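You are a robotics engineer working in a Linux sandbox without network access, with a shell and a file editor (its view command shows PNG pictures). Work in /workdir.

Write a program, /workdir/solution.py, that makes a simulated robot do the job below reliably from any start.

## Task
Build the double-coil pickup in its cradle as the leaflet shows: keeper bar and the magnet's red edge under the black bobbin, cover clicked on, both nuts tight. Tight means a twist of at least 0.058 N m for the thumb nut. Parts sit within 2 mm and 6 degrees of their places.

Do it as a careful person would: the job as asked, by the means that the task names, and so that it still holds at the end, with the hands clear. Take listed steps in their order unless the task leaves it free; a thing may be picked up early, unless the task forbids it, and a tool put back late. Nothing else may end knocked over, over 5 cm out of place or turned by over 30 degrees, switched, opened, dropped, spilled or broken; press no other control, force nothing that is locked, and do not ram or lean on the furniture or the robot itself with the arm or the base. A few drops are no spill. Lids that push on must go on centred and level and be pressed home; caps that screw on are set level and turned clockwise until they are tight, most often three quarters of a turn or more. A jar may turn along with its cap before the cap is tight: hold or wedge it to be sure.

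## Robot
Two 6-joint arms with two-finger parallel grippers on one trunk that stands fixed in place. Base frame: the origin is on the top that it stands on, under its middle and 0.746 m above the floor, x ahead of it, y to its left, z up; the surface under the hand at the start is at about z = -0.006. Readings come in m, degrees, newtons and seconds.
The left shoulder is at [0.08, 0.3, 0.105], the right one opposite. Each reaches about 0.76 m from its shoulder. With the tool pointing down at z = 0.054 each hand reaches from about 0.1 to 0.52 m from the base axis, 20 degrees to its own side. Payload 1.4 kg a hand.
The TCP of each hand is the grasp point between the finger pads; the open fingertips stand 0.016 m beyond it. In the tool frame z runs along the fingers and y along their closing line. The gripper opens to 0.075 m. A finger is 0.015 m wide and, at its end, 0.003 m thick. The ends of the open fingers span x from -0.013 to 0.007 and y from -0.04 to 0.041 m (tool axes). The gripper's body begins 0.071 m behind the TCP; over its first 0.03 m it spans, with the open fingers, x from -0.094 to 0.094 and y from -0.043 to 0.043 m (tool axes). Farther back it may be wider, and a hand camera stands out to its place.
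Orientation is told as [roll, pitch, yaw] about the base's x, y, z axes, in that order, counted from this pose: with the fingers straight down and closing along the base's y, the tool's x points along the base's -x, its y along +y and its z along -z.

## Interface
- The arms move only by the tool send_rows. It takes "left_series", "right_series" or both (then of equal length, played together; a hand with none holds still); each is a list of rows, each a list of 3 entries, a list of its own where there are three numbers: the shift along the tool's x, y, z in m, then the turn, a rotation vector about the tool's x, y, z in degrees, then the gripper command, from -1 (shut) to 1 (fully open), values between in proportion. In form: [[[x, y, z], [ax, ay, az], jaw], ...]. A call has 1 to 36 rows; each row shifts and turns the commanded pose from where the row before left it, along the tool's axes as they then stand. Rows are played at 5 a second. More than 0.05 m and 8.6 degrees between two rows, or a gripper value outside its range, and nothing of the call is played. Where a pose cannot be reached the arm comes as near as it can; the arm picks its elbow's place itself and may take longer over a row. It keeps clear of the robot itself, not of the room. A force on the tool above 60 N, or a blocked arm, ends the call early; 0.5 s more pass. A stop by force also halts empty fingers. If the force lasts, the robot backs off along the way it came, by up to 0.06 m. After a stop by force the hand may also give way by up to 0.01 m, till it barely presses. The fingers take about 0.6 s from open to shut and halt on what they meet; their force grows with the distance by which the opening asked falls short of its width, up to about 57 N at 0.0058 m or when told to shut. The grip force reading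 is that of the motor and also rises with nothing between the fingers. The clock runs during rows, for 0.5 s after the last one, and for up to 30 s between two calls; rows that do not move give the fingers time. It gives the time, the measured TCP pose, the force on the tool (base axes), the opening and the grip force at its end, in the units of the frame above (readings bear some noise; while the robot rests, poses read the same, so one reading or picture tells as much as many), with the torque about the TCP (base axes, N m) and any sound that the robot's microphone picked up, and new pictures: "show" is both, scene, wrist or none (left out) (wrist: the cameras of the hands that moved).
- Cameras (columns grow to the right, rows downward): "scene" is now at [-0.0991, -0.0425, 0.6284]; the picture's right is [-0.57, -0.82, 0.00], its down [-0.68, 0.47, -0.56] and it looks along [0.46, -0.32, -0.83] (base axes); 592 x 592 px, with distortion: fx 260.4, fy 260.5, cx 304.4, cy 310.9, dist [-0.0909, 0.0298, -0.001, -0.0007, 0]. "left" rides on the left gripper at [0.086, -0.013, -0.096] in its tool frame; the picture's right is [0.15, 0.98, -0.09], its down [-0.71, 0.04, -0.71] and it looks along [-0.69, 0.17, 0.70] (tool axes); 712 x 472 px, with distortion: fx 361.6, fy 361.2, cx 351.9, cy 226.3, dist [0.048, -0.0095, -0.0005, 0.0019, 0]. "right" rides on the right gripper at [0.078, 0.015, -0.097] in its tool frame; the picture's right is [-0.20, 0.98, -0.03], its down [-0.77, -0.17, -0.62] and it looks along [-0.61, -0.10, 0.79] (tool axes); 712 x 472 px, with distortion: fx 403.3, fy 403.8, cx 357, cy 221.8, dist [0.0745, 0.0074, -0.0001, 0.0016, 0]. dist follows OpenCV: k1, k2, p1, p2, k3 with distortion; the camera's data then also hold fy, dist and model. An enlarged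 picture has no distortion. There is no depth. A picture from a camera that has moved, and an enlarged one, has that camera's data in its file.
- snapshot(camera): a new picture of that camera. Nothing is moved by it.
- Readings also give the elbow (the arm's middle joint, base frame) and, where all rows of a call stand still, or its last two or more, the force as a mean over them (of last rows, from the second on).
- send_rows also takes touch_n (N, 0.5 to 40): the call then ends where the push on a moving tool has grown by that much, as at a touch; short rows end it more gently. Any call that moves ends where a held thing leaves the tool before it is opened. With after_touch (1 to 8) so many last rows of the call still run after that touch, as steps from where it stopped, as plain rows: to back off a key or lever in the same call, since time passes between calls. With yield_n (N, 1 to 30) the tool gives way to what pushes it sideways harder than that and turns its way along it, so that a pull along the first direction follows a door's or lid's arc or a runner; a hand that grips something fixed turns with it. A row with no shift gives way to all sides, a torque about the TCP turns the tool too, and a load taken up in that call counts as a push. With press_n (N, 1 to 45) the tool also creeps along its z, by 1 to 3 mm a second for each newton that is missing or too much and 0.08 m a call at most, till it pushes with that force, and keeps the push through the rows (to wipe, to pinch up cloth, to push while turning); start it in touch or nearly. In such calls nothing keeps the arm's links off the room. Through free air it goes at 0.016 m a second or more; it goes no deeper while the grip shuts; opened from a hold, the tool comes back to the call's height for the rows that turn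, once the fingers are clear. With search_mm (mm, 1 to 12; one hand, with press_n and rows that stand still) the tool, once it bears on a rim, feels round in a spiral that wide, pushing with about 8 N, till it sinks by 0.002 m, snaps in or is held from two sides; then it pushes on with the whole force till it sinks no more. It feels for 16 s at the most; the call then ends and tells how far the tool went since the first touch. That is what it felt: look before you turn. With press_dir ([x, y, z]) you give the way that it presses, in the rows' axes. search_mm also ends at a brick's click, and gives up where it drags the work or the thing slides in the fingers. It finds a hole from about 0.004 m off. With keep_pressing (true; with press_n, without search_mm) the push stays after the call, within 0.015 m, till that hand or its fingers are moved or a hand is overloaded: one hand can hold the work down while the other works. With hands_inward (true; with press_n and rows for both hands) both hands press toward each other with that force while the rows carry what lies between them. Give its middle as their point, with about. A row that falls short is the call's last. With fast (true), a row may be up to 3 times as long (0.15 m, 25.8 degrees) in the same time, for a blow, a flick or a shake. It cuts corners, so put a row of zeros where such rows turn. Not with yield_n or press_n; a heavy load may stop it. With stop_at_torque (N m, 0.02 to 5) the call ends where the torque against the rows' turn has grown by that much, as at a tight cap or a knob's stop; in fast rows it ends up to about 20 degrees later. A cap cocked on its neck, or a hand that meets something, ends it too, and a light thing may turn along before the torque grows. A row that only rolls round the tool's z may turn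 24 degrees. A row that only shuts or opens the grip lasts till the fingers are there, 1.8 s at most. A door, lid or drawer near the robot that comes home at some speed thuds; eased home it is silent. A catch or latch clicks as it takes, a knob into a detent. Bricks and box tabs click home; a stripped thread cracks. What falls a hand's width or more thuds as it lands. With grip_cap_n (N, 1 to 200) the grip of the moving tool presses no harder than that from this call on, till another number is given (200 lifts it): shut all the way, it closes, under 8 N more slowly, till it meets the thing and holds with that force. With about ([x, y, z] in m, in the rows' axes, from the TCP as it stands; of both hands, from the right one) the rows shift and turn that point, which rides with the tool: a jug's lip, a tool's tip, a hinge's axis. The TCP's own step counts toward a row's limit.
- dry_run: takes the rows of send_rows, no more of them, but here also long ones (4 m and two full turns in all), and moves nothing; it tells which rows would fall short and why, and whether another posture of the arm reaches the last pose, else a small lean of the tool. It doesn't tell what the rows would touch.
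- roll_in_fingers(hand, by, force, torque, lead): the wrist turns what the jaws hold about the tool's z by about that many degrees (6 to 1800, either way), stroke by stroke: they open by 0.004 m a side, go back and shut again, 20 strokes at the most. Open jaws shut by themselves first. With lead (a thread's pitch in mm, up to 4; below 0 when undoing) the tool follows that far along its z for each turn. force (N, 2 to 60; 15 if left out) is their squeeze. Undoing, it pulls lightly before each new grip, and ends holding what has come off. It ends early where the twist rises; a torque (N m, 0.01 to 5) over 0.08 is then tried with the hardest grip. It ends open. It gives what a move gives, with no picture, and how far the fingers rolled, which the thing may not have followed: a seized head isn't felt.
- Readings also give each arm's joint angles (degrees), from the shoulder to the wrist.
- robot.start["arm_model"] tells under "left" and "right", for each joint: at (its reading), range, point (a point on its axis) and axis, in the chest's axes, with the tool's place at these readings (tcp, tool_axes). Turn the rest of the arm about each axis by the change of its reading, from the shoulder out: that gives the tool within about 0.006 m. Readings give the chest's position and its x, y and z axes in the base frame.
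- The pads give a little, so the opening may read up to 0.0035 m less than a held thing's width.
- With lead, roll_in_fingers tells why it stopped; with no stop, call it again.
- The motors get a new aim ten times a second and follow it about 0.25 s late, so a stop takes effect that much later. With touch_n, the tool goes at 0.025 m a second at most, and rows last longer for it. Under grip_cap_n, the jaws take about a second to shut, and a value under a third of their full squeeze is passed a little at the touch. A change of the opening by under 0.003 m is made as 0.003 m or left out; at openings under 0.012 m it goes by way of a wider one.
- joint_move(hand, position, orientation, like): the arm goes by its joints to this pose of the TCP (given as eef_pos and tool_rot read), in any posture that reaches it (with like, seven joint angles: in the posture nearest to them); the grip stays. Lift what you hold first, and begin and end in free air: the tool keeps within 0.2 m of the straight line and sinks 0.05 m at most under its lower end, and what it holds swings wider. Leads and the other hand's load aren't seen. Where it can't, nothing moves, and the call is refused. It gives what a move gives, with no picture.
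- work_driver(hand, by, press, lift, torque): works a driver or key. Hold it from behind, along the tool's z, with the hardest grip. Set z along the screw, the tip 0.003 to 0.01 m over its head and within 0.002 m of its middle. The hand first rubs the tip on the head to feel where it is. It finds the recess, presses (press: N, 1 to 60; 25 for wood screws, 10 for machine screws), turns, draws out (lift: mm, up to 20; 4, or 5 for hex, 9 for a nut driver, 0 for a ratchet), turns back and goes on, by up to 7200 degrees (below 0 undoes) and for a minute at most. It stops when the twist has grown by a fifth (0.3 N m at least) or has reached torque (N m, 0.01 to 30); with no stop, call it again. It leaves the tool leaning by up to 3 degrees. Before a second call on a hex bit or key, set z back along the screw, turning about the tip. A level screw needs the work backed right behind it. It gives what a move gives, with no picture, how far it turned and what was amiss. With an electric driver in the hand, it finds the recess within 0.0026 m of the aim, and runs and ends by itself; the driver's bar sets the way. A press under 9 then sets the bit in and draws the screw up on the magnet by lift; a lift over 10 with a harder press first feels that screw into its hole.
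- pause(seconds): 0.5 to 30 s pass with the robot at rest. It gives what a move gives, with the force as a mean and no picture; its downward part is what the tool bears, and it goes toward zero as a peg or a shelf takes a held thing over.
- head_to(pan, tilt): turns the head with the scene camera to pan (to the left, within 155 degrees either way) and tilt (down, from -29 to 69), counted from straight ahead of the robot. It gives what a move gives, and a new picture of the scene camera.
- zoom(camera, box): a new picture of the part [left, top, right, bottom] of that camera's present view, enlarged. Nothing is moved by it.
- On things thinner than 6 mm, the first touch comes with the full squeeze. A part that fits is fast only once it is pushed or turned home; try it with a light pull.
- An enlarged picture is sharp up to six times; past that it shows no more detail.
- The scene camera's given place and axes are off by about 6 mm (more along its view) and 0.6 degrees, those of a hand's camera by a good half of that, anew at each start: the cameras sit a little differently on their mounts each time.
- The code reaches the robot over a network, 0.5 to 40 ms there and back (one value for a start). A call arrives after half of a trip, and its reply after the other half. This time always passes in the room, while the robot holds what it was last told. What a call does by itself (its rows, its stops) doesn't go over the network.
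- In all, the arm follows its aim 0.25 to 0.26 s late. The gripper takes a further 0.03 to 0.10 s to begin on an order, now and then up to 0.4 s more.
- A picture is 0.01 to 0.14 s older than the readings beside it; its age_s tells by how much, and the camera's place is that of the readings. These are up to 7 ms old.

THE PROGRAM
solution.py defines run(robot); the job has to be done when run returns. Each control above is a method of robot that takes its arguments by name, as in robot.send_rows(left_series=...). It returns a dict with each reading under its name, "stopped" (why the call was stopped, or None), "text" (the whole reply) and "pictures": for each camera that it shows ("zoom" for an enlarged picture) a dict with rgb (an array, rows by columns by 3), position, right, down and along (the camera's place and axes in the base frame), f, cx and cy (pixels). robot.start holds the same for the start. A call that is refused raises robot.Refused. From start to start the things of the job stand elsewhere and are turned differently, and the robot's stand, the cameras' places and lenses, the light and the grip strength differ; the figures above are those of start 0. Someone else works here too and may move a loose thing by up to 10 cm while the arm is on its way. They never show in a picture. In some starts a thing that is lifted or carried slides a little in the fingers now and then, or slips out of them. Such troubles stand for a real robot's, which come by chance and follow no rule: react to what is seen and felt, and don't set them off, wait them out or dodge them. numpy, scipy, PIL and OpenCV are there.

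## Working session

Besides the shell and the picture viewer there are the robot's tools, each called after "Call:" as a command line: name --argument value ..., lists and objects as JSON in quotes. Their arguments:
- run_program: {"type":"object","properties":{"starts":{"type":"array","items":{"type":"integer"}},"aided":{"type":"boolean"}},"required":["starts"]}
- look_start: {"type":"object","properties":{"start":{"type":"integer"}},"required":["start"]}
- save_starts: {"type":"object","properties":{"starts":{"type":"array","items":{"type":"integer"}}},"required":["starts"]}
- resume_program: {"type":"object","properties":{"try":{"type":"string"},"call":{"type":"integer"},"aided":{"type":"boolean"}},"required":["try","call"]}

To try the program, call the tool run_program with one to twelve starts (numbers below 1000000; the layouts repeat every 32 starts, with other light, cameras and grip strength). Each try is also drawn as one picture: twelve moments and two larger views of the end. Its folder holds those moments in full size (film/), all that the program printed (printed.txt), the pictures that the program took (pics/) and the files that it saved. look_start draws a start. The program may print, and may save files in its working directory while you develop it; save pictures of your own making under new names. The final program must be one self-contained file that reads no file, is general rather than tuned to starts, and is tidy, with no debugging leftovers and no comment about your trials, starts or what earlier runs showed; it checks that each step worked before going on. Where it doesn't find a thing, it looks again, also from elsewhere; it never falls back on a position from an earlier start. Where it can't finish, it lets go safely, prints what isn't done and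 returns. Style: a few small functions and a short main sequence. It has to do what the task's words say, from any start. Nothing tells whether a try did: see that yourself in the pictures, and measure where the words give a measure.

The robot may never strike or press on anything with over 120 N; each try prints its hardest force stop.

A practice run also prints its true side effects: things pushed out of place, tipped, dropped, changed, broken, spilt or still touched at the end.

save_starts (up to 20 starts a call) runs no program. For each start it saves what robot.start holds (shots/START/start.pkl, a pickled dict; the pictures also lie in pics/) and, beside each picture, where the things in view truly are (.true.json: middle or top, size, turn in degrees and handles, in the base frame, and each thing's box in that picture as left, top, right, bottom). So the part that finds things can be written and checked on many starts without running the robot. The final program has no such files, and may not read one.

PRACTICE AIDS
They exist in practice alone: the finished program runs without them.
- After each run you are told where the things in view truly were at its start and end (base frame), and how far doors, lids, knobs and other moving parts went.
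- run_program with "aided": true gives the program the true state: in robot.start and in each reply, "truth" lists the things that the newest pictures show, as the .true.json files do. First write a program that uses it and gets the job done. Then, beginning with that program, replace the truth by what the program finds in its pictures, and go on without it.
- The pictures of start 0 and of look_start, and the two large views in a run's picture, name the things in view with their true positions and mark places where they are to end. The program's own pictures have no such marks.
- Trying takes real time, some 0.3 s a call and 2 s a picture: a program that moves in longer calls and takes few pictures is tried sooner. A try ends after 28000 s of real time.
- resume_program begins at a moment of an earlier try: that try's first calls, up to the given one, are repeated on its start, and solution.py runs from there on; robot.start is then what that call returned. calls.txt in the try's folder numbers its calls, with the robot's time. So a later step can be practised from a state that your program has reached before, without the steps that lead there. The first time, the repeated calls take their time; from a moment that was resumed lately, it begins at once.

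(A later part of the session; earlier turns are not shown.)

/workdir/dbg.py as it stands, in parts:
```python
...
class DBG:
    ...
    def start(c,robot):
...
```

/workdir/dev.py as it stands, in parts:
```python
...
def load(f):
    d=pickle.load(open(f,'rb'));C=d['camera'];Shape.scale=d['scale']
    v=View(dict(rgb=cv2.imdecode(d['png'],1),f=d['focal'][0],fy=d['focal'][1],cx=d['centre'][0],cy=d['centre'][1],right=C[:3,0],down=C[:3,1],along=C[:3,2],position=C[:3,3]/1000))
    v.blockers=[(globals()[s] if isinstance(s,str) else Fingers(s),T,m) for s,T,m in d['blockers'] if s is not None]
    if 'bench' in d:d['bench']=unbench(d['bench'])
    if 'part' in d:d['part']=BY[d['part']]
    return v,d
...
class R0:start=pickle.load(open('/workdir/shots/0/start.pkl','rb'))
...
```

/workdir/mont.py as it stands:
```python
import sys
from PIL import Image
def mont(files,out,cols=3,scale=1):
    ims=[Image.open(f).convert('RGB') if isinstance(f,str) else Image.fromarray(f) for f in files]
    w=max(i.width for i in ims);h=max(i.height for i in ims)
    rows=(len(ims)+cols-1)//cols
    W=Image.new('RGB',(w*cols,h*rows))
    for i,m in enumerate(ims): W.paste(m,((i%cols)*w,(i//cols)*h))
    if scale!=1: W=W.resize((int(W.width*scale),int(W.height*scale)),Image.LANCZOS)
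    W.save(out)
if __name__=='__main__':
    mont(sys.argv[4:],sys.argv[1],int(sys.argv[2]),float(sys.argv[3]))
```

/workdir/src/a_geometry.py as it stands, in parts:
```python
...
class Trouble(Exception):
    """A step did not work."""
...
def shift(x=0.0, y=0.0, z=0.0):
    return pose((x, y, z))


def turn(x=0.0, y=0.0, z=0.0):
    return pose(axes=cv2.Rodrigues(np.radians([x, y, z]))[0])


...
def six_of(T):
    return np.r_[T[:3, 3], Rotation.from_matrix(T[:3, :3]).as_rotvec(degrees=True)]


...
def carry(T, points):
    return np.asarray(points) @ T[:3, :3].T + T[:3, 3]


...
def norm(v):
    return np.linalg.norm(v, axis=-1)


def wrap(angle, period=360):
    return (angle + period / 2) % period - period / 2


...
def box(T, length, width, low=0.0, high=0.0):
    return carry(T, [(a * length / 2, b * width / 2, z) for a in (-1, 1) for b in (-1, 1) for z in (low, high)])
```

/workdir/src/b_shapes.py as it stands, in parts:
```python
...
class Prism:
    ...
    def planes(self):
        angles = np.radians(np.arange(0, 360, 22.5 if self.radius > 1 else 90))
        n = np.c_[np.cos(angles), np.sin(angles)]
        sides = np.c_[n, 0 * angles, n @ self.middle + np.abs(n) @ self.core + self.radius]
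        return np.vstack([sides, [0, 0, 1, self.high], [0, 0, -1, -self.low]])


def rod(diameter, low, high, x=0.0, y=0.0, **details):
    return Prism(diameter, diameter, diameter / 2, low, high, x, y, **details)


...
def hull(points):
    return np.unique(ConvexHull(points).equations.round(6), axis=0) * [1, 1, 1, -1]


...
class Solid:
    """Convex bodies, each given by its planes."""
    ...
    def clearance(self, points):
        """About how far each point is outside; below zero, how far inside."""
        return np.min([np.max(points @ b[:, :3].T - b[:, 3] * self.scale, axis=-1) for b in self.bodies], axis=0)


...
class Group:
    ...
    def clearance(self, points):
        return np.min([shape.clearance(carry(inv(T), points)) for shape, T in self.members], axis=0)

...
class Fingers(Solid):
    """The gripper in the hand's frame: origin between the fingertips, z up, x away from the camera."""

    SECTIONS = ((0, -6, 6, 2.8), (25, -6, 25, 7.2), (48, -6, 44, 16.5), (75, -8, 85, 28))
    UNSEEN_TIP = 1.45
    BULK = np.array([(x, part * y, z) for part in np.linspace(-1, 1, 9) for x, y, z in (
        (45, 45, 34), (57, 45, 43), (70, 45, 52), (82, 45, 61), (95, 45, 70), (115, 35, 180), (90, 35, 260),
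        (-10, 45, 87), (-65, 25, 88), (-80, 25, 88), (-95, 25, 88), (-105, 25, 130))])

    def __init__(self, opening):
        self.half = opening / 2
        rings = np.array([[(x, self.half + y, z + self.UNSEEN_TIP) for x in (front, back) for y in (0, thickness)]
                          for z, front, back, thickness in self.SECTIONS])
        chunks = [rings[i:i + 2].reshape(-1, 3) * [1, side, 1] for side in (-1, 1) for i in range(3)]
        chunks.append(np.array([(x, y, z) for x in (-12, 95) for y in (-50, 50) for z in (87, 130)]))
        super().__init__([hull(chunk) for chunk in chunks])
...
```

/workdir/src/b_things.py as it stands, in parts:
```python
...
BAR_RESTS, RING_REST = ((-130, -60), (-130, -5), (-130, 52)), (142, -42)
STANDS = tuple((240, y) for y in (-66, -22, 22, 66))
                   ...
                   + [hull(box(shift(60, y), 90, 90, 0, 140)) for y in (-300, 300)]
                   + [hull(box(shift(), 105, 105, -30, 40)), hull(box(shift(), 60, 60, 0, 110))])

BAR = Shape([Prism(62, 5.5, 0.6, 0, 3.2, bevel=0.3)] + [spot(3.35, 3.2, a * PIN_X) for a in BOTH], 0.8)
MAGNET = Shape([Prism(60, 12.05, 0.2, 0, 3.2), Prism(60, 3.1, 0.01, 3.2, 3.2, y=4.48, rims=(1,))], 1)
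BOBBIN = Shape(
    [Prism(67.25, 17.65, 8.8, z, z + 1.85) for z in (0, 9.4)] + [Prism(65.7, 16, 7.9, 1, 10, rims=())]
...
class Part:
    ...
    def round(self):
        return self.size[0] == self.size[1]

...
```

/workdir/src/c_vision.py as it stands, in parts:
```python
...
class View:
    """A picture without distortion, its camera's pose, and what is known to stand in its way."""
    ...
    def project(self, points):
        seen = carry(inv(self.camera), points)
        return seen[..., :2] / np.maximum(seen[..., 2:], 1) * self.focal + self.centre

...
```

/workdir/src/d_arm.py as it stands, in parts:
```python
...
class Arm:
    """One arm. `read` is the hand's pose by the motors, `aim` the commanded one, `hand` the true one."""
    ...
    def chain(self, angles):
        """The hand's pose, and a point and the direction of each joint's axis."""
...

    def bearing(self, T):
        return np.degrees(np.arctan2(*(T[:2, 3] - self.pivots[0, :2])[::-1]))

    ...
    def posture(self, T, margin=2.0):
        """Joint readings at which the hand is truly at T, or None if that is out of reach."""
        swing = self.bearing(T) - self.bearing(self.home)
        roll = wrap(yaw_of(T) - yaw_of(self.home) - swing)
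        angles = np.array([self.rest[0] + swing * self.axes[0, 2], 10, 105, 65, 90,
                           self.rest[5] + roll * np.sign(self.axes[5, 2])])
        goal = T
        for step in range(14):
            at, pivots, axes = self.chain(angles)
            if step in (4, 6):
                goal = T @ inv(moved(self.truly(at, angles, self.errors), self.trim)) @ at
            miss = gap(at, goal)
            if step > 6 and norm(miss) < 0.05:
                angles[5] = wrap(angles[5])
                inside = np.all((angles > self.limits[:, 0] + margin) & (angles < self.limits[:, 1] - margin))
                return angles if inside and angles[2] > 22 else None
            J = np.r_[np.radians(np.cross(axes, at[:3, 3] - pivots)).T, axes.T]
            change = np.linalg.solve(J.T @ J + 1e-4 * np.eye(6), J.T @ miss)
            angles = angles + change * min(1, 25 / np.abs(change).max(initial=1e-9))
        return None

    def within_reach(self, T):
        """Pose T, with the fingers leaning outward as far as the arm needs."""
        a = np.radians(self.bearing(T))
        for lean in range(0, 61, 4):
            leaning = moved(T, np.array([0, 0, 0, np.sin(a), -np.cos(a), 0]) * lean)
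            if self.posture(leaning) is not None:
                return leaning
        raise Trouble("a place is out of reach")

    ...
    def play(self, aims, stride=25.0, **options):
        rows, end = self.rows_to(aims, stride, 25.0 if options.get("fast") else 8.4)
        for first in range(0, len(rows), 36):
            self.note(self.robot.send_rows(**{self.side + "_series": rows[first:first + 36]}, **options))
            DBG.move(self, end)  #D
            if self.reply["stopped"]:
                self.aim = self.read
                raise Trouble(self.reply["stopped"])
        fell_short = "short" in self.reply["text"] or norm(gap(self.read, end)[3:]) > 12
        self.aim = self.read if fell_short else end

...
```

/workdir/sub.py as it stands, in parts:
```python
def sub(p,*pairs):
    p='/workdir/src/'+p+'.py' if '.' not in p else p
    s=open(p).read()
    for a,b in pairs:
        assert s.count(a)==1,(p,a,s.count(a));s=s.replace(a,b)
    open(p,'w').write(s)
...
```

```bash
cd /workdir && cat src/c_vision.py; cat dev.py sub.py P t4.py; ls runs/032_start67/pics
```

```text
# ---------------------------------------------------------------- pictures

def sample(image, pixels):
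    flat = np.asarray(pixels, np.float32).reshape(-1, 2)
    padded = np.zeros((-(-len(flat) // 1024) * 1024, 2), np.float32)
    padded[:len(flat)] = flat
    values = cv2.remap(image, padded.reshape(-1, 1024, 2), None, cv2.INTER_LINEAR)
    return values.reshape(len(padded), -1)[:len(flat)].reshape(*np.shape(pixels)[:-1], -1)


def doubled(normals):
    """Unit vectors at twice the angle, which are the same for opposite normals."""
    x, y = normals[..., 0], normals[..., 1]
    return np.stack([x * x - y * y, 2 * x * y], axis=-1)


def telling(directions):
    """Weights of a thing's edge points: ends, corners and holes tell more than its long edges."""
    weights = np.where(np.abs(directions[:, 0]) > 0.99, 1.0, 4.0)
    return weights / weights.sum()


class View:
    """A picture without distortion, its camera's pose, and what is known to stand in its way."""

    def __init__(self, picture):
        self.focal = np.array([picture["f"], picture.get("fy", picture["f"])])
        self.centre = np.array([picture["cx"], picture["cy"]])
        self.rgb = np.ascontiguousarray(picture["rgb"])
        self.size = np.array(self.rgb.shape[1::-1])
        if picture.get("dist") is not None:
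            K = np.array([[self.focal[0], 0, self.centre[0]], [0, self.focal[1], self.centre[1]], [0, 0, 1]])
            maps = cv2.initUndistortRectifyMap(K, np.array(picture["dist"]), None, K, self.size, cv2.CV_32FC1)
            self.rgb = cv2.remap(self.rgb, *maps, cv2.INTER_CUBIC, borderMode=cv2.BORDER_REPLICATE)
        axes = Rotation.from_matrix(np.c_[picture["right"], picture["down"], picture["along"]]).as_matrix()
        self.camera = pose(np.array(picture["position"]) * 1000, axes)
        self.blockers, self.leads = [], {}
        self.lab = cv2.cvtColor(cv2.GaussianBlur(self.rgb.astype(np.float32) / 255, (0, 0), 0.7), cv2.COLOR_RGB2Lab)
        gx, gy = (cv2.Scharr(self.lab, -1, dx, 1 - dx) / 32 for dx in (1, 0))
        xx, xy, yy = (np.sum(a * b, axis=2) for a, b in ((gx, gx), (gx, gy), (gy, gy)))
        floor = 1.2 ** 2 + 0.5 * cv2.GaussianBlur(xx + yy, (0, 0), 2)
        self.fields = {0: np.dstack([xx - yy, 2 * xy]) / (xx + yy + floor)[..., None]}

    def move(self, correction):
        self.camera = correction @ self.camera
        self.blockers = [(shape, correction @ T, margin) for shape, T, margin in self.blockers]

    def field(self, blur):
        """Edge strength as a vector at twice the angle of the edge's normal, spread by a blur."""
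        if blur not in self.fields:
            self.fields[blur] = cv2.GaussianBlur(self.fields[0], (0, 0), blur) * np.float32(np.hypot(1, 0.7 * blur))
        return self.fields[blur]

    def project(self, points):
        seen = carry(inv(self.camera), points)
        return seen[..., :2] / np.maximum(seen[..., 2:], 1) * self.focal + self.centre

    def ground(self, pixel, height):
        ray = self.camera[:3, :3] @ np.r_[(pixel - self.centre) / self.focal, 1]
        return self.camera[:3, 3] + ray * (height - self.camera[2, 3]) / ray[2]

    def sees(self, points):
        pixels = self.project(points)
        free = np.all((pixels > 4) & (pixels < self.size - 5), axis=-1)
        for shape, T, margin in self.blockers:
            back = inv(T)
            free &= ~shape.hides(carry(back, points), carry(back, self.camera[:3, 3]), margin)
        return free

    def edges(self, shape, T):
        points, directions = shape.edges(carry(inv(T), self.camera[:3, 3]))
        free = self.sees(carry(T, points))
        return points[free], directions[free]

    def trace(self, points, directions):
        """Pixels and unit normals of edges given in the camera's reference frame."""
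        pixels = self.project(points)
        along = self.project(points + 0.1 * directions) - pixels
        return pixels, along[..., ::-1] * [-1, 1] / (norm(along)[..., None] + 1e-9)

    def match(self, points, directions, blur):
        """How well each edge point lies on a like edge of the picture, from -1 to 1."""
        pixels, normals = self.trace(points, directions)
        return np.einsum("...k,...k", sample(self.field(blur), pixels), doubled(normals))

    def crossings(self, pixels, normals, reach):
        """Where the picture's edges cross each normal: distances and strengths."""
        steps = np.arange(-reach - 1, reach + 1.01, 0.5)
        line = pixels[:, None] + steps[:, None] * normals[:, None]
        beside = normals[:, None, ::-1] * [-1, 1]
        colours = np.mean([sample(self.lab, line + k * beside) for k in (-1.2, 0, 1.2)], axis=0)
        slope = norm(colours[:, 2:] - colours[:, :-2])
        before, here, after = slope[:, :-2], slope[:, 1:-1], slope[:, 2:]
        peak = (here > before) & (here >= after) & (here > 0.9)
        where = steps[2:-2] + 0.25 * (after - before) / np.maximum(2 * here - before - after, 1e-6)
        return np.where(peak, where, 99), np.where(peak, here, 0)


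def explore(view, shape, T, spread, rounds, tries):
    """The best pose near T, found by drawing poses from a cloud that shrinks onto the best ones."""
    mean, cover = np.zeros(6), np.diag(np.square(spread, dtype=float))
    for blur in rounds:
        points, directions = view.edges(shape, T @ offset(mean))
        if len(points) < 8:
            break
        few = RANDOM.permutation(len(points))[:160]
        draws = np.vstack([mean, RANDOM.multivariate_normal(mean, cover, tries)])
        axes = T[:3, :3] @ Rotation.from_rotvec(draws[:, 3:], degrees=True).as_matrix()
        axes = axes.transpose(0, 2, 1)
        matches = view.match(points[few] @ axes + carry(T, draws[:, None, :3]), directions[few] @ axes, blur)
        score = (matches.mean(1) + matches @ telling(directions[few])) / 2
        best = draws[np.argsort(0.002 * np.sum((draws / spread) ** 2, 1) - score)[:tries // 20]]
        mean = best[:3].mean(0)
        cover = 0.1 * cover + (best - mean).T @ (best - mean) / len(best)
    return T @ offset(mean)


@dataclass
class Fit:
    """A pose, the share of the model's visible edge points that the picture bears out, and their number."""

    T: np.ndarray
    share: float = 0.0
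    count: int = 0


def best(fits):
    return max(fits, key=lambda fit: fit.share)


def refine(view, shape, T, spread, expected=None, reaches=(4, 3, 2, 2)):
    """Least squares on the distances to the picture's edges, held to the expected pose by a spread."""
    expected = T if expected is None else expected
    stiffness = np.diag(1 / np.square(spread, dtype=float))
    for reach in reaches:
        points, directions = view.edges(shape, T)
        if len(points) < 8:
            return Fit(T)
        pixels, normals = view.trace(carry(T, points), directions @ T[:3, :3].T)
        where, strength = view.crossings(pixels, normals, reach)
        J = np.stack([np.sum((view.project(carry(T @ offset(step), points)) - pixels) * normals, 1) / 0.01
                      for step in np.eye(6) * 0.01], axis=1)
        away, step, rows = six_of(inv(expected) @ T), np.zeros(6), np.arange(len(points))
        for width in np.array([0.8, 0.5, 0.35, 0.3]) * reach:
            miss = where - (J @ step)[:, None]
            trust = strength / (strength + 3) / (1 + (miss / width) ** 2) ** 2
            pick = trust.argmax(1)
            weighted = J.T * trust[rows, pick]
            step = np.linalg.solve(weighted @ J + stiffness, weighted @ where[rows, pick] - stiffness @ away)
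        T = T @ offset(step)
    near = np.abs(miss[rows, pick]) < 0.9
    alike = view.match(carry(T, points), directions @ T[:3, :3].T, 0) > 0.15
    return Fit(T, telling(directions) @ (near & alike), len(points))


def locate(view, shape, guess, spread, times=3, tries=400):
    """Fit a model that is expected at a pose, give or take a spread of shifts and turns."""
    spread = np.array(spread, float)
    pixels = spread[:3].max() * view.focal[0] / norm(guess[:3, 3] - view.camera[:3, 3])
    rounds = [blur for blur in (16, 12, 8, 6, 4, 3, 2, 1.5, 1) if blur <= max(3, 0.5 * pixels)]
    return best(refine(view, shape, explore(view, shape, guess, spread, rounds, tries), spread / 2, guess)
                for _ in range(times))


def along_sight(T, camera, height):
    """Pose T, slid along a camera's line of sight to a given height."""
    ray = T[:3, 3] - camera[:3, 3]
    return shift(*ray * (height - T[2, 3]) / ray[2]) @ T


def frame(plain, camera, points, most):
    """The box of a camera's plain picture that holds the given points, enlarged `most` times at most."""
    size = np.array(plain["rgb"].shape[1::-1])
    seen = carry(inv(camera), points)
    rays = np.clip(seen[:, :2] / np.maximum(seen[:, 2:], 1), -1.3, 1.3)
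    r2 = np.sum(rays ** 2, axis=1, keepdims=True)
    rays *= 1 + plain["dist"][0] * r2 + plain["dist"][1] * r2 ** 2
    pixels = np.clip(rays * plain["f"] + [plain["cx"], plain["cy"]], 0, size)
    half = size * np.clip(np.max(np.ptp(pixels, axis=0) / size), 1 / most, 1) / 2
    middle = np.clip((pixels.min(0) + pixels.max(0)) / 2, half, size - half)
    return [int(round(v)) for v in np.r_[middle - half, middle + half]]


import glob,pickle,time,sys,json
for _f in sorted(glob.glob('/workdir/src/*.py')):
    exec(compile(open(_f).read(),_f,'exec'))
exec(open('/workdir/dbg.py').read())
from mont import mont
np.set_printoptions(suppress=True,linewidth=200,precision=2)
def draw(view,items,scale=1,crop=None):
    im=cv2.resize(view.rgb,None,fx=scale,fy=scale,interpolation=cv2.INTER_CUBIC)
    allp=[]
    for k,(shape,T) in enumerate(items):
        P,D=view.edges(shape,T)
        if not len(P): continue
        m=view.match(carry(T,P),D@T[:3,:3].T,0)
        px=(view.project(carry(T,P))+.5)*scale-.5;allp.append(px)
        for p,g in zip(px,m):
            cv2.circle(im,(int(round(p[0]*16)),int(round(p[1]*16))),12,(0,255,0) if g>.15 else (255,0,255),-1,cv2.LINE_AA,4)
    if crop and allp:
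        a=np.vstack(allp);c=((a.min(0)+a.max(0))/2).astype(int);w,h=crop
        x=int(np.clip(c[0]-w//2,0,max(0,im.shape[1]-w)));y=int(np.clip(c[1]-h//2,0,max(0,im.shape[0]-h)))
        im=im[y:y+h,x:x+w]
    return np.ascontiguousarray(im)
def label(im,t):
    im=np.ascontiguousarray(im);cv2.putText(im,t,(3,14),0,.5,(0,0,0),3);cv2.putText(im,t,(3,14),0,.5,(255,255,0),1);return im
def bundle(make,par,free,views,Ts,its=6,reach=3,verbose=True):
    """fit model parameters and one pose per view"""
    from scipy.spatial import cKDTree
    for it in range(its):
        sh=make(par);shs=[]
        for k in free:
            q=dict(par);q[k]+=0.002;shs.append(make(q))
        H=np.eye(len(free))*.3;g=np.zeros(len(free));keep=[];res=[]
        for i,v in enumerate(views):
            Ts[i]=T=refine(v,sh,Ts[i],[30]*6,reaches=(reach,)).T
            eye=carry(inv(T),v.camera[:3,3]);P,D=v.edges(sh,T)
            px,n=v.trace(carry(T,P),D@T[:3,:3].T)
            where,st=v.crossings(px,n,reach);tr=st/(st+3)/(1+(where/(.5*reach))**2)**2;pk=tr.argmax(1);r=where[np.arange(len(P)),pk];w=tr.max(1)
            J=np.stack([np.sum((v.project(carry(T@offset(s),P))-px)*n,1)/.01 for s in np.eye(6)*.01],1)
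            Jp=[]
            for s2 in shs:
                P2,_=s2.edges(eye);d,j=cKDTree(P2).query(P)
                Jp.append(np.clip(np.where(d<1,np.sum((v.project(carry(T,P2[j]))-px)*n,1)/.002,0),-30,30))
            Jp=np.array(Jp).T
            A=(J.T*w)@J+np.eye(6)*1e-3;B=(J.T*w)@Jp
            H+=(Jp.T*w)@Jp-B.T@np.linalg.solve(A,B);g+=(Jp.T*w)@r-B.T@np.linalg.solve(A,(J.T*w)@r)
            keep.append((A,B,(J.T*w)@r));res.append(np.mean(np.abs(r)<.7))
        dx=np.linalg.solve(H,g)
        for k,d in zip(free,dx):par[k]+=d
        for i,(A,B,b) in enumerate(keep):Ts[i]=Ts[i]@offset(np.linalg.solve(A,b-B@dx))
    if verbose: print({k:round(float(v),2) for k,v in par.items()},np.round(res,2))
    return par,Ts

def load(f):
    d=pickle.load(open(f,'rb'));C=d['camera'];Shape.scale=d['scale']
    v=View(dict(rgb=cv2.imdecode(d['png'],1),f=d['focal'][0],fy=d['focal'][1],cx=d['centre'][0],cy=d['centre'][1],right=C[:3,0],down=C[:3,1],along=C[:3,2],position=C[:3,3]/1000))
    v.blockers=[(globals()[s] if isinstance(s,str) else Fingers(s),T,m) for s,T,m in d['blockers'] if s is not None]
    if 'bench' in d:d['bench']=unbench(d['bench'])
    if 'part' in d:d['part']=BY[d['part']]
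    return v,d
def scene(s,tag='A'):
    r=[r for r in sorted(glob.glob(f'/workdir/runs/*_start{s}')) if glob.glob(r+f'/dbg/*_{tag}.pkl')][0]
    vs=[load(f) for f in sorted(glob.glob(r+f'/dbg/*_{tag}.pkl'))]
    truth={}
    for f in sorted(glob.glob(r+'/dbg/*_[AB].pkl')):
        for n,ts in pickle.load(open(f,'rb'))['truth'].items():
            for t in ts:
                if all(norm(np.subtract(t['centre'],u['centre']))>.005 for u in truth.setdefault(n,[])):truth[n].append(t)
    return overhead([v for v,d in vs],(-40,-730),(570,290)),truth
STARTS=[32,33,34,35,37,43,44,45,46,48,49,50,56,62]
def prepared(s):
    v,T=scene(s);C,Shape.scale=pickle.load(open('/workdir/tmp/cradles.pkl','rb'))[s];G,nb,k,lf=pickle.load(open('/workdir/tmp/room.pkl','rb'))[s]
    class R:start=pickle.load(open('/workdir/shots/0/start.pkl','rb'))
    a=Arm(R,'right');a.angles=pickle.load(open(sorted(glob.glob(f'/workdir/runs/*_start{s}/dbg/*_A.pkl'))[0],'rb'))['angles']
    v.blockers=[(LEAFLET,lf,0),(LEAFLET,G@shift(-817,150),0),(ROBOT_FEET,np.eye(4),0),(a.bulk(),np.eye(4),0)]
    return v,T,C
NAMES={'keeper bar':'steel keeper bar','magnet':'bar magnet','cover':'pickup cover','left sleeve':'height sleeve','right sleeve':'height sleeve','left nut':'thumb nut','right nut':'thumb nut'}
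class R0:start=pickle.load(open('/workdir/shots/0/start.pkl','rb'))
def benched(s):
    v,T,C=prepared(s);old=Shape.scale;Shape.scale=T['humbucker work board'][0]['size'][0]/.56 if 'humbucker work board' in T else T['mounting ring'][0]['size'][0]*10;arm=v.blockers[-1];v.blockers=[]
    C0=shift(*C[:3,3])@turn(z=yaw_of(C));b=Bench(C0,180);eye=v.camera[:3,3]
    g=shift(*(C[:3,3]-eye)*(Shape.scale/old-1))@C
    fit=locate(v,WORK_BOARD,g,[2,2,2,.3,.3,.5]);v.move(C0@inv(fit.T));b.find_neighbours(v,C0@inv(fit.T))
    v.blockers=[(x,P,-4) for x,P in b.neighbours if x in (LEAFLET,ROBOT_FEET)]
    return v,T,b
BY={p.name:p for p in PARTS}
def unbench(d):
    b=Bench(d['cradle'],d['facing']);b.loose={BY[n]:T for n,T in d['loose'].items()};b.seated={BY[n]:T for n,T in d['seated'].items()}
    b.neighbours=[(globals()[s] if isinstance(s,str) else NEXT_BOARD.resized(s),T) for s,T in d['neighbours']];return b
def rundir(s):return sorted(glob.glob(f'/workdir/runs/*_start{s}'))[-1]
def sub(p,*pairs):
    p='/workdir/src/'+p+'.py' if '.' not in p else p
    s=open(p).read()
    for a,b in pairs:
        assert s.count(a)==1,(p,a,s.count(a));s=s.replace(a,b)
    open(p,'w').write(s)
def swap(p,start,end,new):
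    p='/workdir/src/'+p+'.py' if '.' not in p else p
    s=open(p).read();assert s.count(start)==1,(start,s.count(start));a=s.index(start);b=s.index(end,a+1) if end else len(s)
    open(p,'w').write(s[:a]+new+s[b:])
#!/bin/bash
# P : run python from stdin in /workdir
cd /workdir; rm -f tmp/a.png; python3 - "$@"
from dev import *
for s in [int(a) for a in sys.argv[1:]]:
    v,T,b=benched(s);b.loose={BY[n]:P for n,P in pickle.load(open(f'tmp/loose{s}.pkl','rb')).items()};arms=[Arm(R0,'right'),Arm(R0,'left')]
    b.facing=180*(abs(wrap(yaw_of(b.cradle)+180-arms[0].bearing(b.cradle)))<106)
    for p in PARTS:
        if p not in b.loose:continue
        t=time.time();out=[];P0=b.loose[p]
        try:
            for i in range(5):
                holds,k,lay=plan(b,arms,p,Counter());h=holds[k]
                out.append('%s%d lean %.0f sp %d'%(h.arm.side[0],k,tilt_of(b.loose[p]@h.pose),h.spare)+('' if lay is None else ' -> %s tilt %.0f lean %.0f'%((inv(b.cradle)@lay[0])[:2,3].round(),tilt_of(lay[0]),tilt_of(lay[0]@h.pose))))
                if lay is None:break
                b.loose[p]=lay[1]
        except Trouble as e:out.append(str(e))
        del b.loose[p]
        if len(out)>1 or 'no way' in out[0] or 'sp 10' not in out[0]:print(s,p.name,P0[:2,3].round(),'tilt %.0f'%tilt_of(P0),'%.1fs'%(time.time()-t),' | '.join(out),flush=True)
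000_left.json
000_left.png
000_right.json
000_right.png
000_scene.json
000_scene.png
009_left.json
009_left.png
```

View /workdir/runs/032_start67/pics/009_left.png

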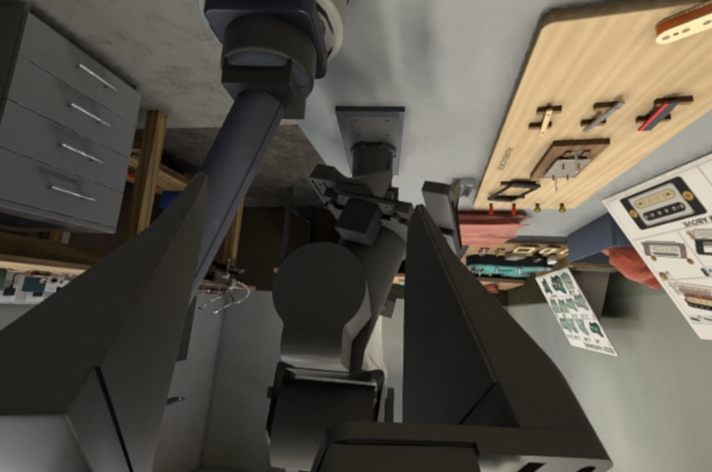

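```bash
cd /workdir && cat e_probe.py; cat runs/032_start67/log.txt | cut -c1-250 | tail -30; ls runs/032_start67 runs/032_start67/film; ls shots/1 shots/1/pics; head -c 1200 shots/1/pics/*scene.true.json
```

```text
import re
def run(robot):
    w=Worker(robot)
    for a in w.arms:w.park(a)
    arm=w.right;L=w.left
    arm.go(arm.around(-100,230,130),arm.around(0,230,100),arm.around(70,200,110))
    T=offset(np.array([92,-151.5,83.3,-25.6,-4.5,108.5]));q=arm.posture(T);print(q,arm.chain(q)[1].round().tolist(),arm.limits.tolist())
    arm.go(shift(25,0,10)@T)
    for b,r,z,yaw,p in ((0,260,200,-110,-50),(-20,300,230,-110,-50),(-40,200,200,-110,-50),(-90,200,200,-110,-40)):
        T=shift(*L.around(b,r,z)[:3,3])@turn(z=yaw)@turn(y=p)
        if L.posture(T) is None:print('no',b);continue
        L.go(T);v=View(robot.snapshot(camera='left')['pictures']['left']);DBG.keep('mast',v,angles=arm.angles)
[6 24s] TEXT snapshot taken
[6 24s] spent {'send_rows': 14, 'snapshot': 1} 14.84
runs/032_start67:
calls.txt
dbg
film
film.png
log.txt
moves.txt
pics
printed.txt
solution.py

runs/032_start67/film:
00_0s.png
01_0s.png
02_7s.png
03_7s.png
04_7s.png
05_16s.png
06_16s.png
07_24s.png
08_24s.png
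09_24s.png
10_24s.png
11_24s.png
shots/1:
pics
start.pkl

shots/1/pics:
000_left.json
000_left.png
000_left.true.json
000_right.json
000_right.png
000_right.true.json
000_scene.json
000_scene.png
000_scene.true.json
{"time_s": 0.0, "things": [{"name": "maple spacer", "centre": [0.177, -0.225, 0.017], "size": [0.061, 0.005, 0.003], "yaw": -114.0, "tilt": 0, "foot_top_z": [0.015, 0.018], "box": [271, 296, 298, 305]}, {"name": "steel keeper bar", "centre": [0.229, -0.234, 0.017], "size": [0.061, 0.005, 0.003], "yaw": -75.0, "tilt": 0, "foot_top_z": [0.015, 0.018], "box": [264, 274, 282, 293]}, {"name": "bar magnet", "centre": [0.287, -0.245, 0.017], "size": [0.059, 0.012, 0.003], "yaw": 62.0, "tilt": 0, "foot_top_z": [0.015, 0.018], "box": [249, 260, 275, 269]}, {"name": "black bobbin", "centre": [0.353, -0.119, 0.014], "size": [0.066, 0.017, 0.011], "yaw": 69.0, "tilt": 0, "foot_top_z": [0.008, 0.019], "box": [187, 270, 216, 285]}, {"name": "cream bobbin", "centre": [0.079, -0.101, 0.0], "size": [0.066, 0.017, 0.011], "yaw": -164.0, "tilt": 0, "foot_top_z": [-0.006, 0.006], "box": [253, 362, 281, 385]}, {"name": "mounting ring", "centre": [0.145, -0.488, 0.017], "size": [0.098, 0.049, 0.005], "yaw": 49.0, "tilt": 0, "foot_top_z": [0.015, 0.02], "box": [357, 240, 400, 257]}, {"name": "pickup cover", "centre": [0.274, -0.47, 0.016], "size": [0.069, 0.039, 0.016], "yaw": 178.0, "tilt": 0, "foot_top
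```

```bash
cd /workdir && ls runs/032_start67/dbg; cat runs/032_start67/printed.txt | cut -c1-600; ./P <<'E'
from dev import *
v,d=load(glob.glob('runs/032_start67/dbg/*mast.pkl')[0])
im=v.rgb.copy()
print(six_of(v.camera))
for z in range(0,400,25):
  for x in (-100,-50,0,50):
    p=v.project(np.array([x,0,z],float));cv2.circle(im,tuple(int(a) for a in p),3 if z%100==0 else 1,(255,0,0) if x==0 else (0,255,0),-1)
im=cv2.resize(im,None,fx=1.5,fy=1.5)
cv2.imwrite('tmp/a.png',(np.clip(im[...,::-1]/255,0,1)**.6*255).astype(np.uint8))
E
```

```text
0006_mast.pkl
[101.31  -5.53 122.08  77.04 107.74  -6.64] [[60.0, -300.0, 64.0], [56.0, -280.0, 105.0], [61.0, -305.0, 368.0], [13.0, -64.0, 312.0], [9.0, -43.0, 231.0], [28.0, -87.0, 207.0]] [[-148.0, 173.0], [-88.0, 118.0], [2.0, 175.0], [-88.0, 88.0], [2.0, 178.0], [-118.0, 118.0]]
no 0
no -20
no -40
[ 92.8  235.9  232.5  101.49  -2.97  -8.94]
```

View /workdir/tmp/a.png

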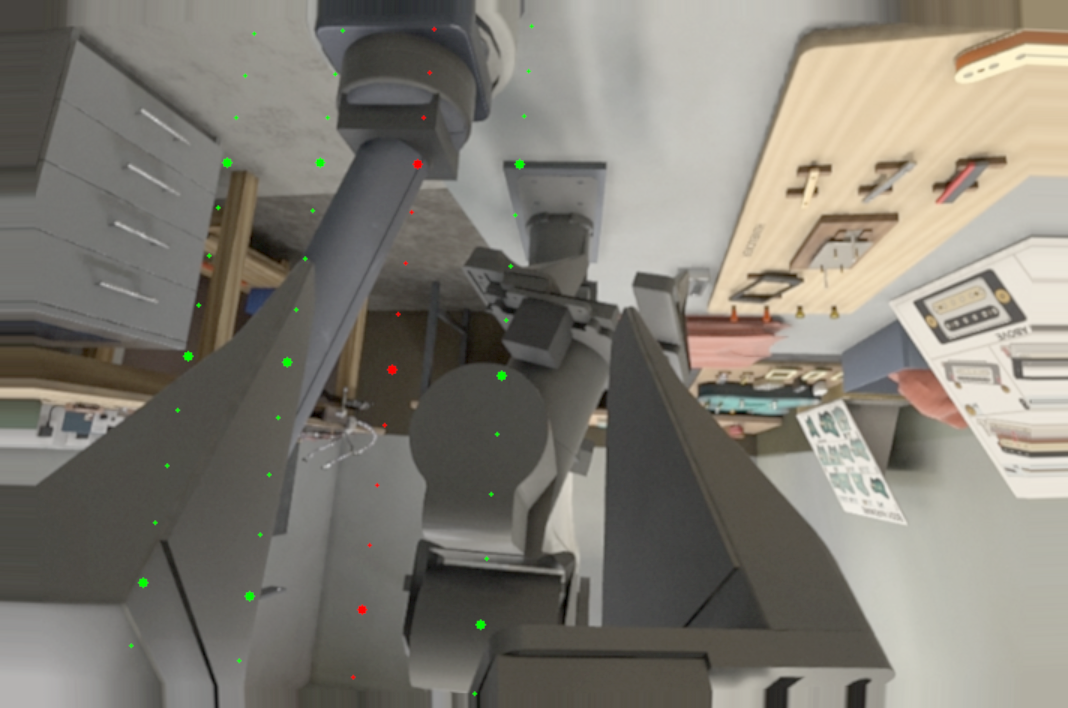

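```bash
cd /workdir && ./P <<'E'
from dev import *
piv=np.array([60,-300.])
for s in range(32):
    th=json.load(open(f'shots/{s}/pics/000_scene.true.json'))['things']
    for c in ('left','right'):
        for t in json.load(open(f'shots/{s}/pics/000_{c}.true.json'))['things']:
            if all(t['centre']!=u['centre'] for u in th):th.append(t)
    if s==0:print(sorted({t['name'] for t in th}))
    out=[]
    for t in th:
        p=np.array(t['centre'][:2])*1000;r=norm(p-piv);b=np.degrees(np.arctan2(*(p-piv)[::-1]))
        n=t['name']
        if any(k in n for k in('bobbin','cover','spacer','keeper','magnet','mounting','sleeve','thumb','base plate')) and (r<170 or b>75 or r>480 or 'base plate' in n):out.append('%s r%.0f b%.0f'%(n.split()[-1] if 'bobbin' not in n else n.split()[0],r,b))
    print(s,'; '.join(out))
E
```

```text
['alloy jig', 'bar magnet', 'black bobbin', 'blue volume pot', 'brass control plate', 'control plate work board', 'cream bobbin', 'double-coil pickup leaflet', 'green tone pot', 'humbucker work board', 'maple spacer', 'mounting ring', 'pickup base plate', 'pickup cover', 'steel keeper bar', 'toggle switch']
0 bar r154 b18; plate r210 b-25
1 spacer r139 b33; cream r200 b85; plate r159 b-21
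2 
3 
4 black r540 b49; cream r490 b59
5 
6 black r507 b58; cream r455 b78
7 plate r259 b-12
8 plate r293 b31
9 plate r204 b-9
10 plate r180 b-10
11 black r580 b57; plate r326 b35
12 black r494 b24
13 cover r165 b-45
14 black r434 b80; cream r525 b71; cover r133 b32; plate r326 b46
15 spacer r166 b37; plate r171 b-12
16 cream r505 b51; ring r154 b-12
17 spacer r147 b22
18 ring r165 b-11
19 plate r187 b-11
20 black r563 b53; cream r434 b82; plate r319 b38
21 black r480 b81; cream r546 b63; sleeve r154 b-19
22 black r543 b65; cream r515 b76; plate r335 b47
23 plate r202 b-7
24 black r556 b53; cream r492 b64; plate r323 b32
25 cream r438 b78; plate r320 b42
26 bar r163 b19; cream r158 b67; plate r230 b-19
27 cream r499 b61; plate r336 b36
28 black r503 b49; plate r294 b34
29 cream r511 b49; cover r139 b42; plate r244 b28
30 cream r452 b96; plate r329 b48
31 black r555 b67; cream r557 b62; plate r331 b44
```

```bash
cd /workdir && ./P <<'E'
from dev import *
piv=np.array([60,-300.])
for s in range(32):
    th=[t for c in('scene','left','right') for t in json.load(open(f'shots/{s}/pics/000_{c}.true.json'))['things']]
    t=[t for t in th if t['name']=='humbucker work board']
    if not t:print(s,'none');continue
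    t=t[0];k=t['size'][0]/.56;yaw=wrap(t['yaw']+90,180)-90
    C=shift(*np.array(t['centre'])*1000)@turn(z=yaw)
    r=lambda xy:norm(carry(C,np.r_[xy,0]*k)[:2]-piv)
    print(s,C[:2,3].round(),yaw,'cradle %.0f'%r((0,0)),'screws',[round(r((a*42.6,0))) for a in(-1,1)],'bars',[round(r(x)) for x in BAR_RESTS],'ring',round(r(RING_REST)),'stands',[round(r(x)) for x in STANDS[::3]])
E
```

```text
0 [ 250. -390.] -98.0 cradle 210 screws [202, 227] bars [156, 207, 263] ring 260 stands [334, 407]
1 none
2 none
3 none
4 none
5 none
6 none
7 [ 314. -353.] -87.0 cradle 259 screws [252, 273] bars [202, 253, 307] ring 293 stands [353, 435]
8 none
9 [ 261. -332.] -99.0 cradle 204 screws [208, 208] bars [195, 239, 289] ring 217 stands [281, 367]
10 [ 237. -331.] -100.0 cradle 180 screws [185, 185] bars [177, 218, 265] ring 197 stands [265, 343]
11 [ 326. -112.] -77.0 cradle 326 screws [344, 312] bars [349, 389, 433] ring 261 stands [262, 384]
12 none
13 none
14 none
15 [ 227. -336.] -100.0 cradle 171 screws [174, 177] bars [164, 204, 251] ring 194 stands [261, 334]
16 none
17 [ 234. -394.] -100.0 cradle 198 screws [188, 216] bars [145, 197, 254] ring 256 stands [337, 407]
18 none
19 [ 243. -337.] -101.0 cradle 187 screws [191, 192] bars [181, 223, 272] ring 204 stands [272, 352]
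20 none
21 none
22 none
23 [ 260. -325.] -99.0 cradle 202 screws [207, 205] bars [197, 239, 288] ring 209 stands [270, 355]
24 none
25 [299. -87.] -82.0 cradle 320 screws [345, 299] bars [368, 401, 439] ring 229 stands [210, 335]
26 [ 278. -374.] -87.0 cradle 230 screws [218, 249] bars [161, 213, 268] ring 283 stands [353, 424]
27 none
28 none
29 none
30 [279. -55.] -80.0 cradle 329 screws [355, 305] bars [383, 413, 448] ring 229 stands [197, 321]
31 [300. -72.] -80.0 cradle 331 screws [357, 309] bars [381, 415, 455] ring 237 stands [218, 348]
```

```bash
cd /workdir && ./P <<'E'
from dev import *
st=pickle.load(open('shots/0/start.pkl','rb'))
a=Arm(R0,'right');v=View(st['pictures']['scene'])
im=cv2.resize(v.rgb,None,fx=4,fy=4,interpolation=cv2.INTER_CUBIC)
for p in v.project(carry(a.hand,Fingers.BULK)):cv2.circle(im,tuple(int(x*4+2) for x in p),2,(255,0,0),-1)
c=(v.project(carry(a.hand,(0,0,110)))*4).astype(int)
im=im[max(0,c[1]-330):c[1]+330,c[0]-400:c[0]+400]
cv2.imwrite('tmp/a.png',(np.clip(im[...,::-1]/255,0,1)**.5*255).astype(np.uint8))
E
```

```text
(no output)
```

View /workdir/tmp/a.png

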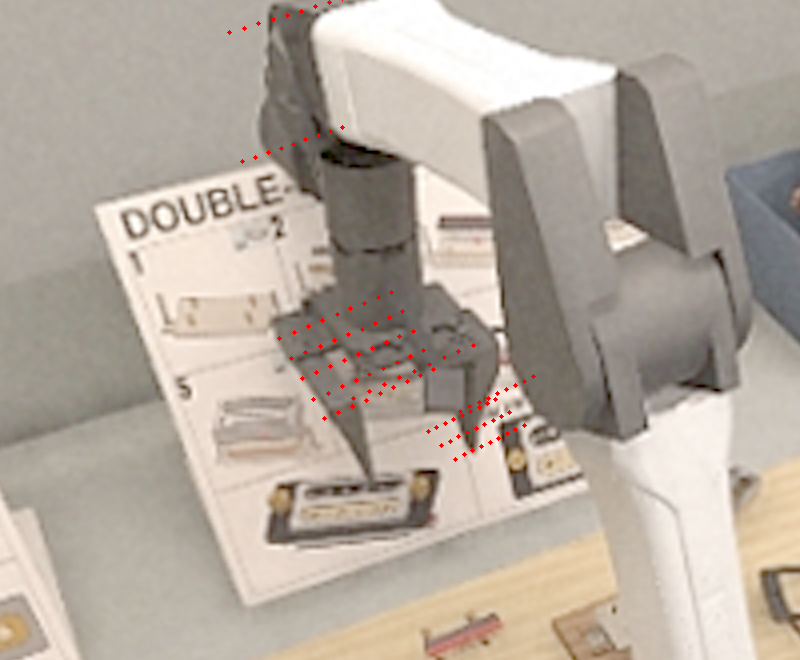

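View /workdir/runs/032_start67/film/11_24s.png

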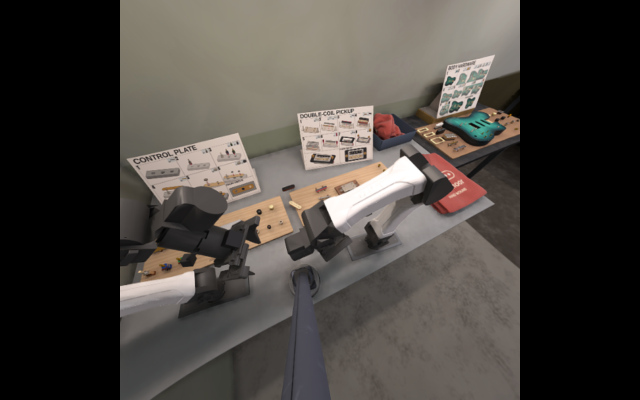

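```bash
cd /workdir; grep -h "TEXT" runs/0[23]*/log.txt | grep -v snapshot | sed -E 's/^\[[0-9]+ [0-9]+s\] //; s/[0-9.]+/N/g' | cut -c1-260 | sort | uniq -c | sort -rn | head -20
```

```text
    623 TEXT send_rows right hand out of reach, approached as far as the arm can: row N (row N: the arm would meet the robot's body; short by N m and N degrees) | the right forearm leant on something, up to N N
     42 TEXT send_rows right hand out of reach, approached as far as the arm can: row N (row N: the arm would meet the other arm; short by N m and N degrees)
     33 TEXT send_rows stops so far: N
     15 TEXT send_rows the right forearm leant on something, up to N N
      4 TEXT send_rows heard: snap
      3 TEXT send_rows right hand out of reach, approached as far as the arm can: row N (row N: the arm would meet the robot's body; short by N m and N degrees) | stops so far: N
      2 TEXT send_rows stopped in row N (right hand): the held thing left the tool; the commanded pose is now the measured one
      1 TEXT send_rows stops so far: N | stopped in row N (right hand): the arm was blocked (arm near the robot's body); the commanded pose is now the measured one
      1 TEXT send_rows right hand out of reach, approached as far as the arm can: row N (row N: joint N at its end (N is at the shoulder); short by N m and N degrees)
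```

```bash
cd /workdir && ./P <<'E'
from sub import *
sub('b_things',('''+ [hull(box(shift(), 105, 105, -30, 40)), hull(box(shift(), 60, 60, 0, 110))])
''','''+ [hull(box(shift(), 105, 105, -30, 40)), hull(box(shift(), 60, 60, 0, 110))])
# What the right hand has to keep off: its shoulder, the other arm and the mast. For the left one it is mirrored.
TRUNK = Solid([rod(diameter, -30, high, x, y).planes() for diameter, high, x, y in (
    (104, 112, 60, -300), (72, 138, 60, -300), (170, 400, 60, 300), (130, 110, 0, 0), (90, 400, -35, 0))])
'''))
sub('b_shapes',('''(-10, 45, 87), (-65, 25, 88)''','''(-8, 66, 80), (40, 66, 80), (85, 66, 80), (-65, 25, 88)'''))
sub('d_arm',('''                return angles if inside and angles[2] > 22 else None
''','''                return angles if inside and angles[2] > 22 and self.leeway(angles) > 3 * margin - 15 else None
'''),
('''    def bearing(self, T):
''','''    def leeway(self, angles):
        """How far the hand and the wrist keep off the rest of the robot."""
        (hand, pivots, _), mirror = self.chain(angles), [1, 1 if self.side == "right" else -1, 1]
        return min(*TRUNK.clearance(carry(hand, Fingers.BULK) * mirror), *TRUNK.clearance(pivots[3:] * mirror) - 45)

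    def bearing(self, T):
'''),
('''            if self.reply["stopped"]:
                self.aim = self.read
                raise Trouble(self.reply["stopped"])
''','''            if self.reply["stopped"] or "would meet" in self.reply["text"]:
                self.aim = self.read
                raise Trouble(self.reply["stopped"] or "the arm would meet the robot")
'''),
('''        """Pose T, with the fingers leaning outward as far as the arm needs."""
        a = np.radians(self.bearing(T))
        for lean in range(0, 61, 4):
''','''        """Pose T, with the fingers leaning outward, or else inward, as far as the arm needs."""
        a = np.radians(self.bearing(T))
        for lean in (*range(0, 61, 4), *range(-4, -41, -4)):
'''))
E
sed -n 1,40p <(./L 67 "PLAN|hover|TROUBLE|laid|gripped" 200); ls -d runs/*_start67
```

```text
runs/030_start67
runs/031_start67
runs/032_start67
```

```bash
cd /workdir && grep -E "PLAN|hover|TROUBLE|laid|gripped|cradle" runs/030_start67/log.txt | sed 's/  */ /g' | cut -c1-170 | head -30; cat e_hard.py
```

```text
[12 10s] cradle 0.71 0.96 [ 329.62 -298.83 19.07 0.51 -0.01 -83. ]
[45 72s] PLAN black bobbin 62 right [ 0. -0. 8. -127. 127. 0.] spare 10 lean 0.09 [155. 39. 1. 174. -47. -0.]
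[48 108s] hover black bobbin 0.79 [ 0.2 2. 1.4 -0. -0.1 -0.2] tilt 179.98
[56 120s] gripped 64.3 64.91 [ 0.73 0.08 0.2 0.01 -0.16 0.04] -0.49
[66 141s] laid [ 0.4 0.3 1. -0.4 -0.2 0.1] 0.8
[68 144s] PLAN black bobbin 58 right [ 0. -1. 7. -107. 107. 35.] spare 10 lean 36.0 [150. 41. 2. 97. 56. 41.]
[71 156s] hover black bobbin 0.77 [-1. 0.1 0.1 0.2 0.5 0.2] tilt 179.49
[78 167s] gripped 64.3 64.91 [-0.35 0.41 -0.09 -0.12 -0.04 0.07] 0.18
[87 184s] laid [ 0.1 -1. 1.4 -0.4 -0. -0.1] 0.69
[89 187s] PLAN black bobbin 48 right [ 0. -2. 4. -42. 42. 83.] spare 10 lean 36.0 [153. 40. -7. 16. 9. 59.]
[89 187s] TROUBLE a place is out of reach
[91 196s] PLAN black bobbin 48 right [ 0. -2. 4. -42. 42. 83.] spare 10 lean 36.0 [153. 40. -7. 16. 9. 59.]
[91 196s] TROUBLE a place is out of reach
[93 205s] PLAN black bobbin 48 right [ 0. -2. 4. -42. 42. 83.] spare 10 lean 36.0 [153. 40. -7. 16. 9. 59.]
[93 205s] TROUBLE a place is out of reach
[95 214s] PLAN black bobbin 48 right [ 0. -2. 4. -42. 42. 83.] spare 10 lean 36.0 [153. 40. -7. 16. 9. 59.]
[95 214s] TROUBLE a place is out of reach
[97 224s] PLAN black bobbin 48 right [ 0. -2. 4. -42. 42. 83.] spare 10 lean 36.0 [153. 40. -7. 16. 9. 59.]
[97 224s] TROUBLE a place is out of reach
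[99 233s] PLAN black bobbin 48 right [ 0. -2. 4. -42. 42. 83.] spare 10 lean 36.0 [153. 40. -7. 16. 9. 59.]
[99 233s] TROUBLE a place is out of reach
[101 242s] PLAN black bobbin 48 right [ 0. -2. 4. -42. 42. 83.] spare 10 lean 36.0 [153. 40. -7. 16. 9. 59.]
[101 242s] TROUBLE a place is out of reach
[103 252s] PLAN black bobbin 48 right [ 0. -2. 4. -42. 42. 83.] spare 10 lean 36.0 [153. 40. -7. 16. 9. 59.]
[103 252s] TROUBLE a place is out of reach
 if self.hover(holds[k]):
 File "solution.py", line 1282, in hover

def run(robot):
    b=Builder(robot);DBG.limit=750
    b.get_ready()
    def take(part):
        b.fetch(part)
        b.travel(b.right,b.hold.seat@shift(z=part.entry+8)@inv(b.held));b.watch(part)
        print(part.name,'taken',DBG.t)
    todo=[]
    for part in (BLACK_BOBBIN,CREAM_BOBBIN,PICKUP_COVER):
        if part in b.bench.loose:
            T=b.bench.loose[part];hs=[h for h in holds_of(b.bench,b.arms[:1],part) if h.seat is not None]
            if tilt_of(T)<5 and min(h.adapt(T) for h in hs)<1.6 and b.right.bearing(T)<92:continue
        todo.append(part)
    for part in todo:
        if b.hold:b.free_fingers()
        b.persist(take,part)
```

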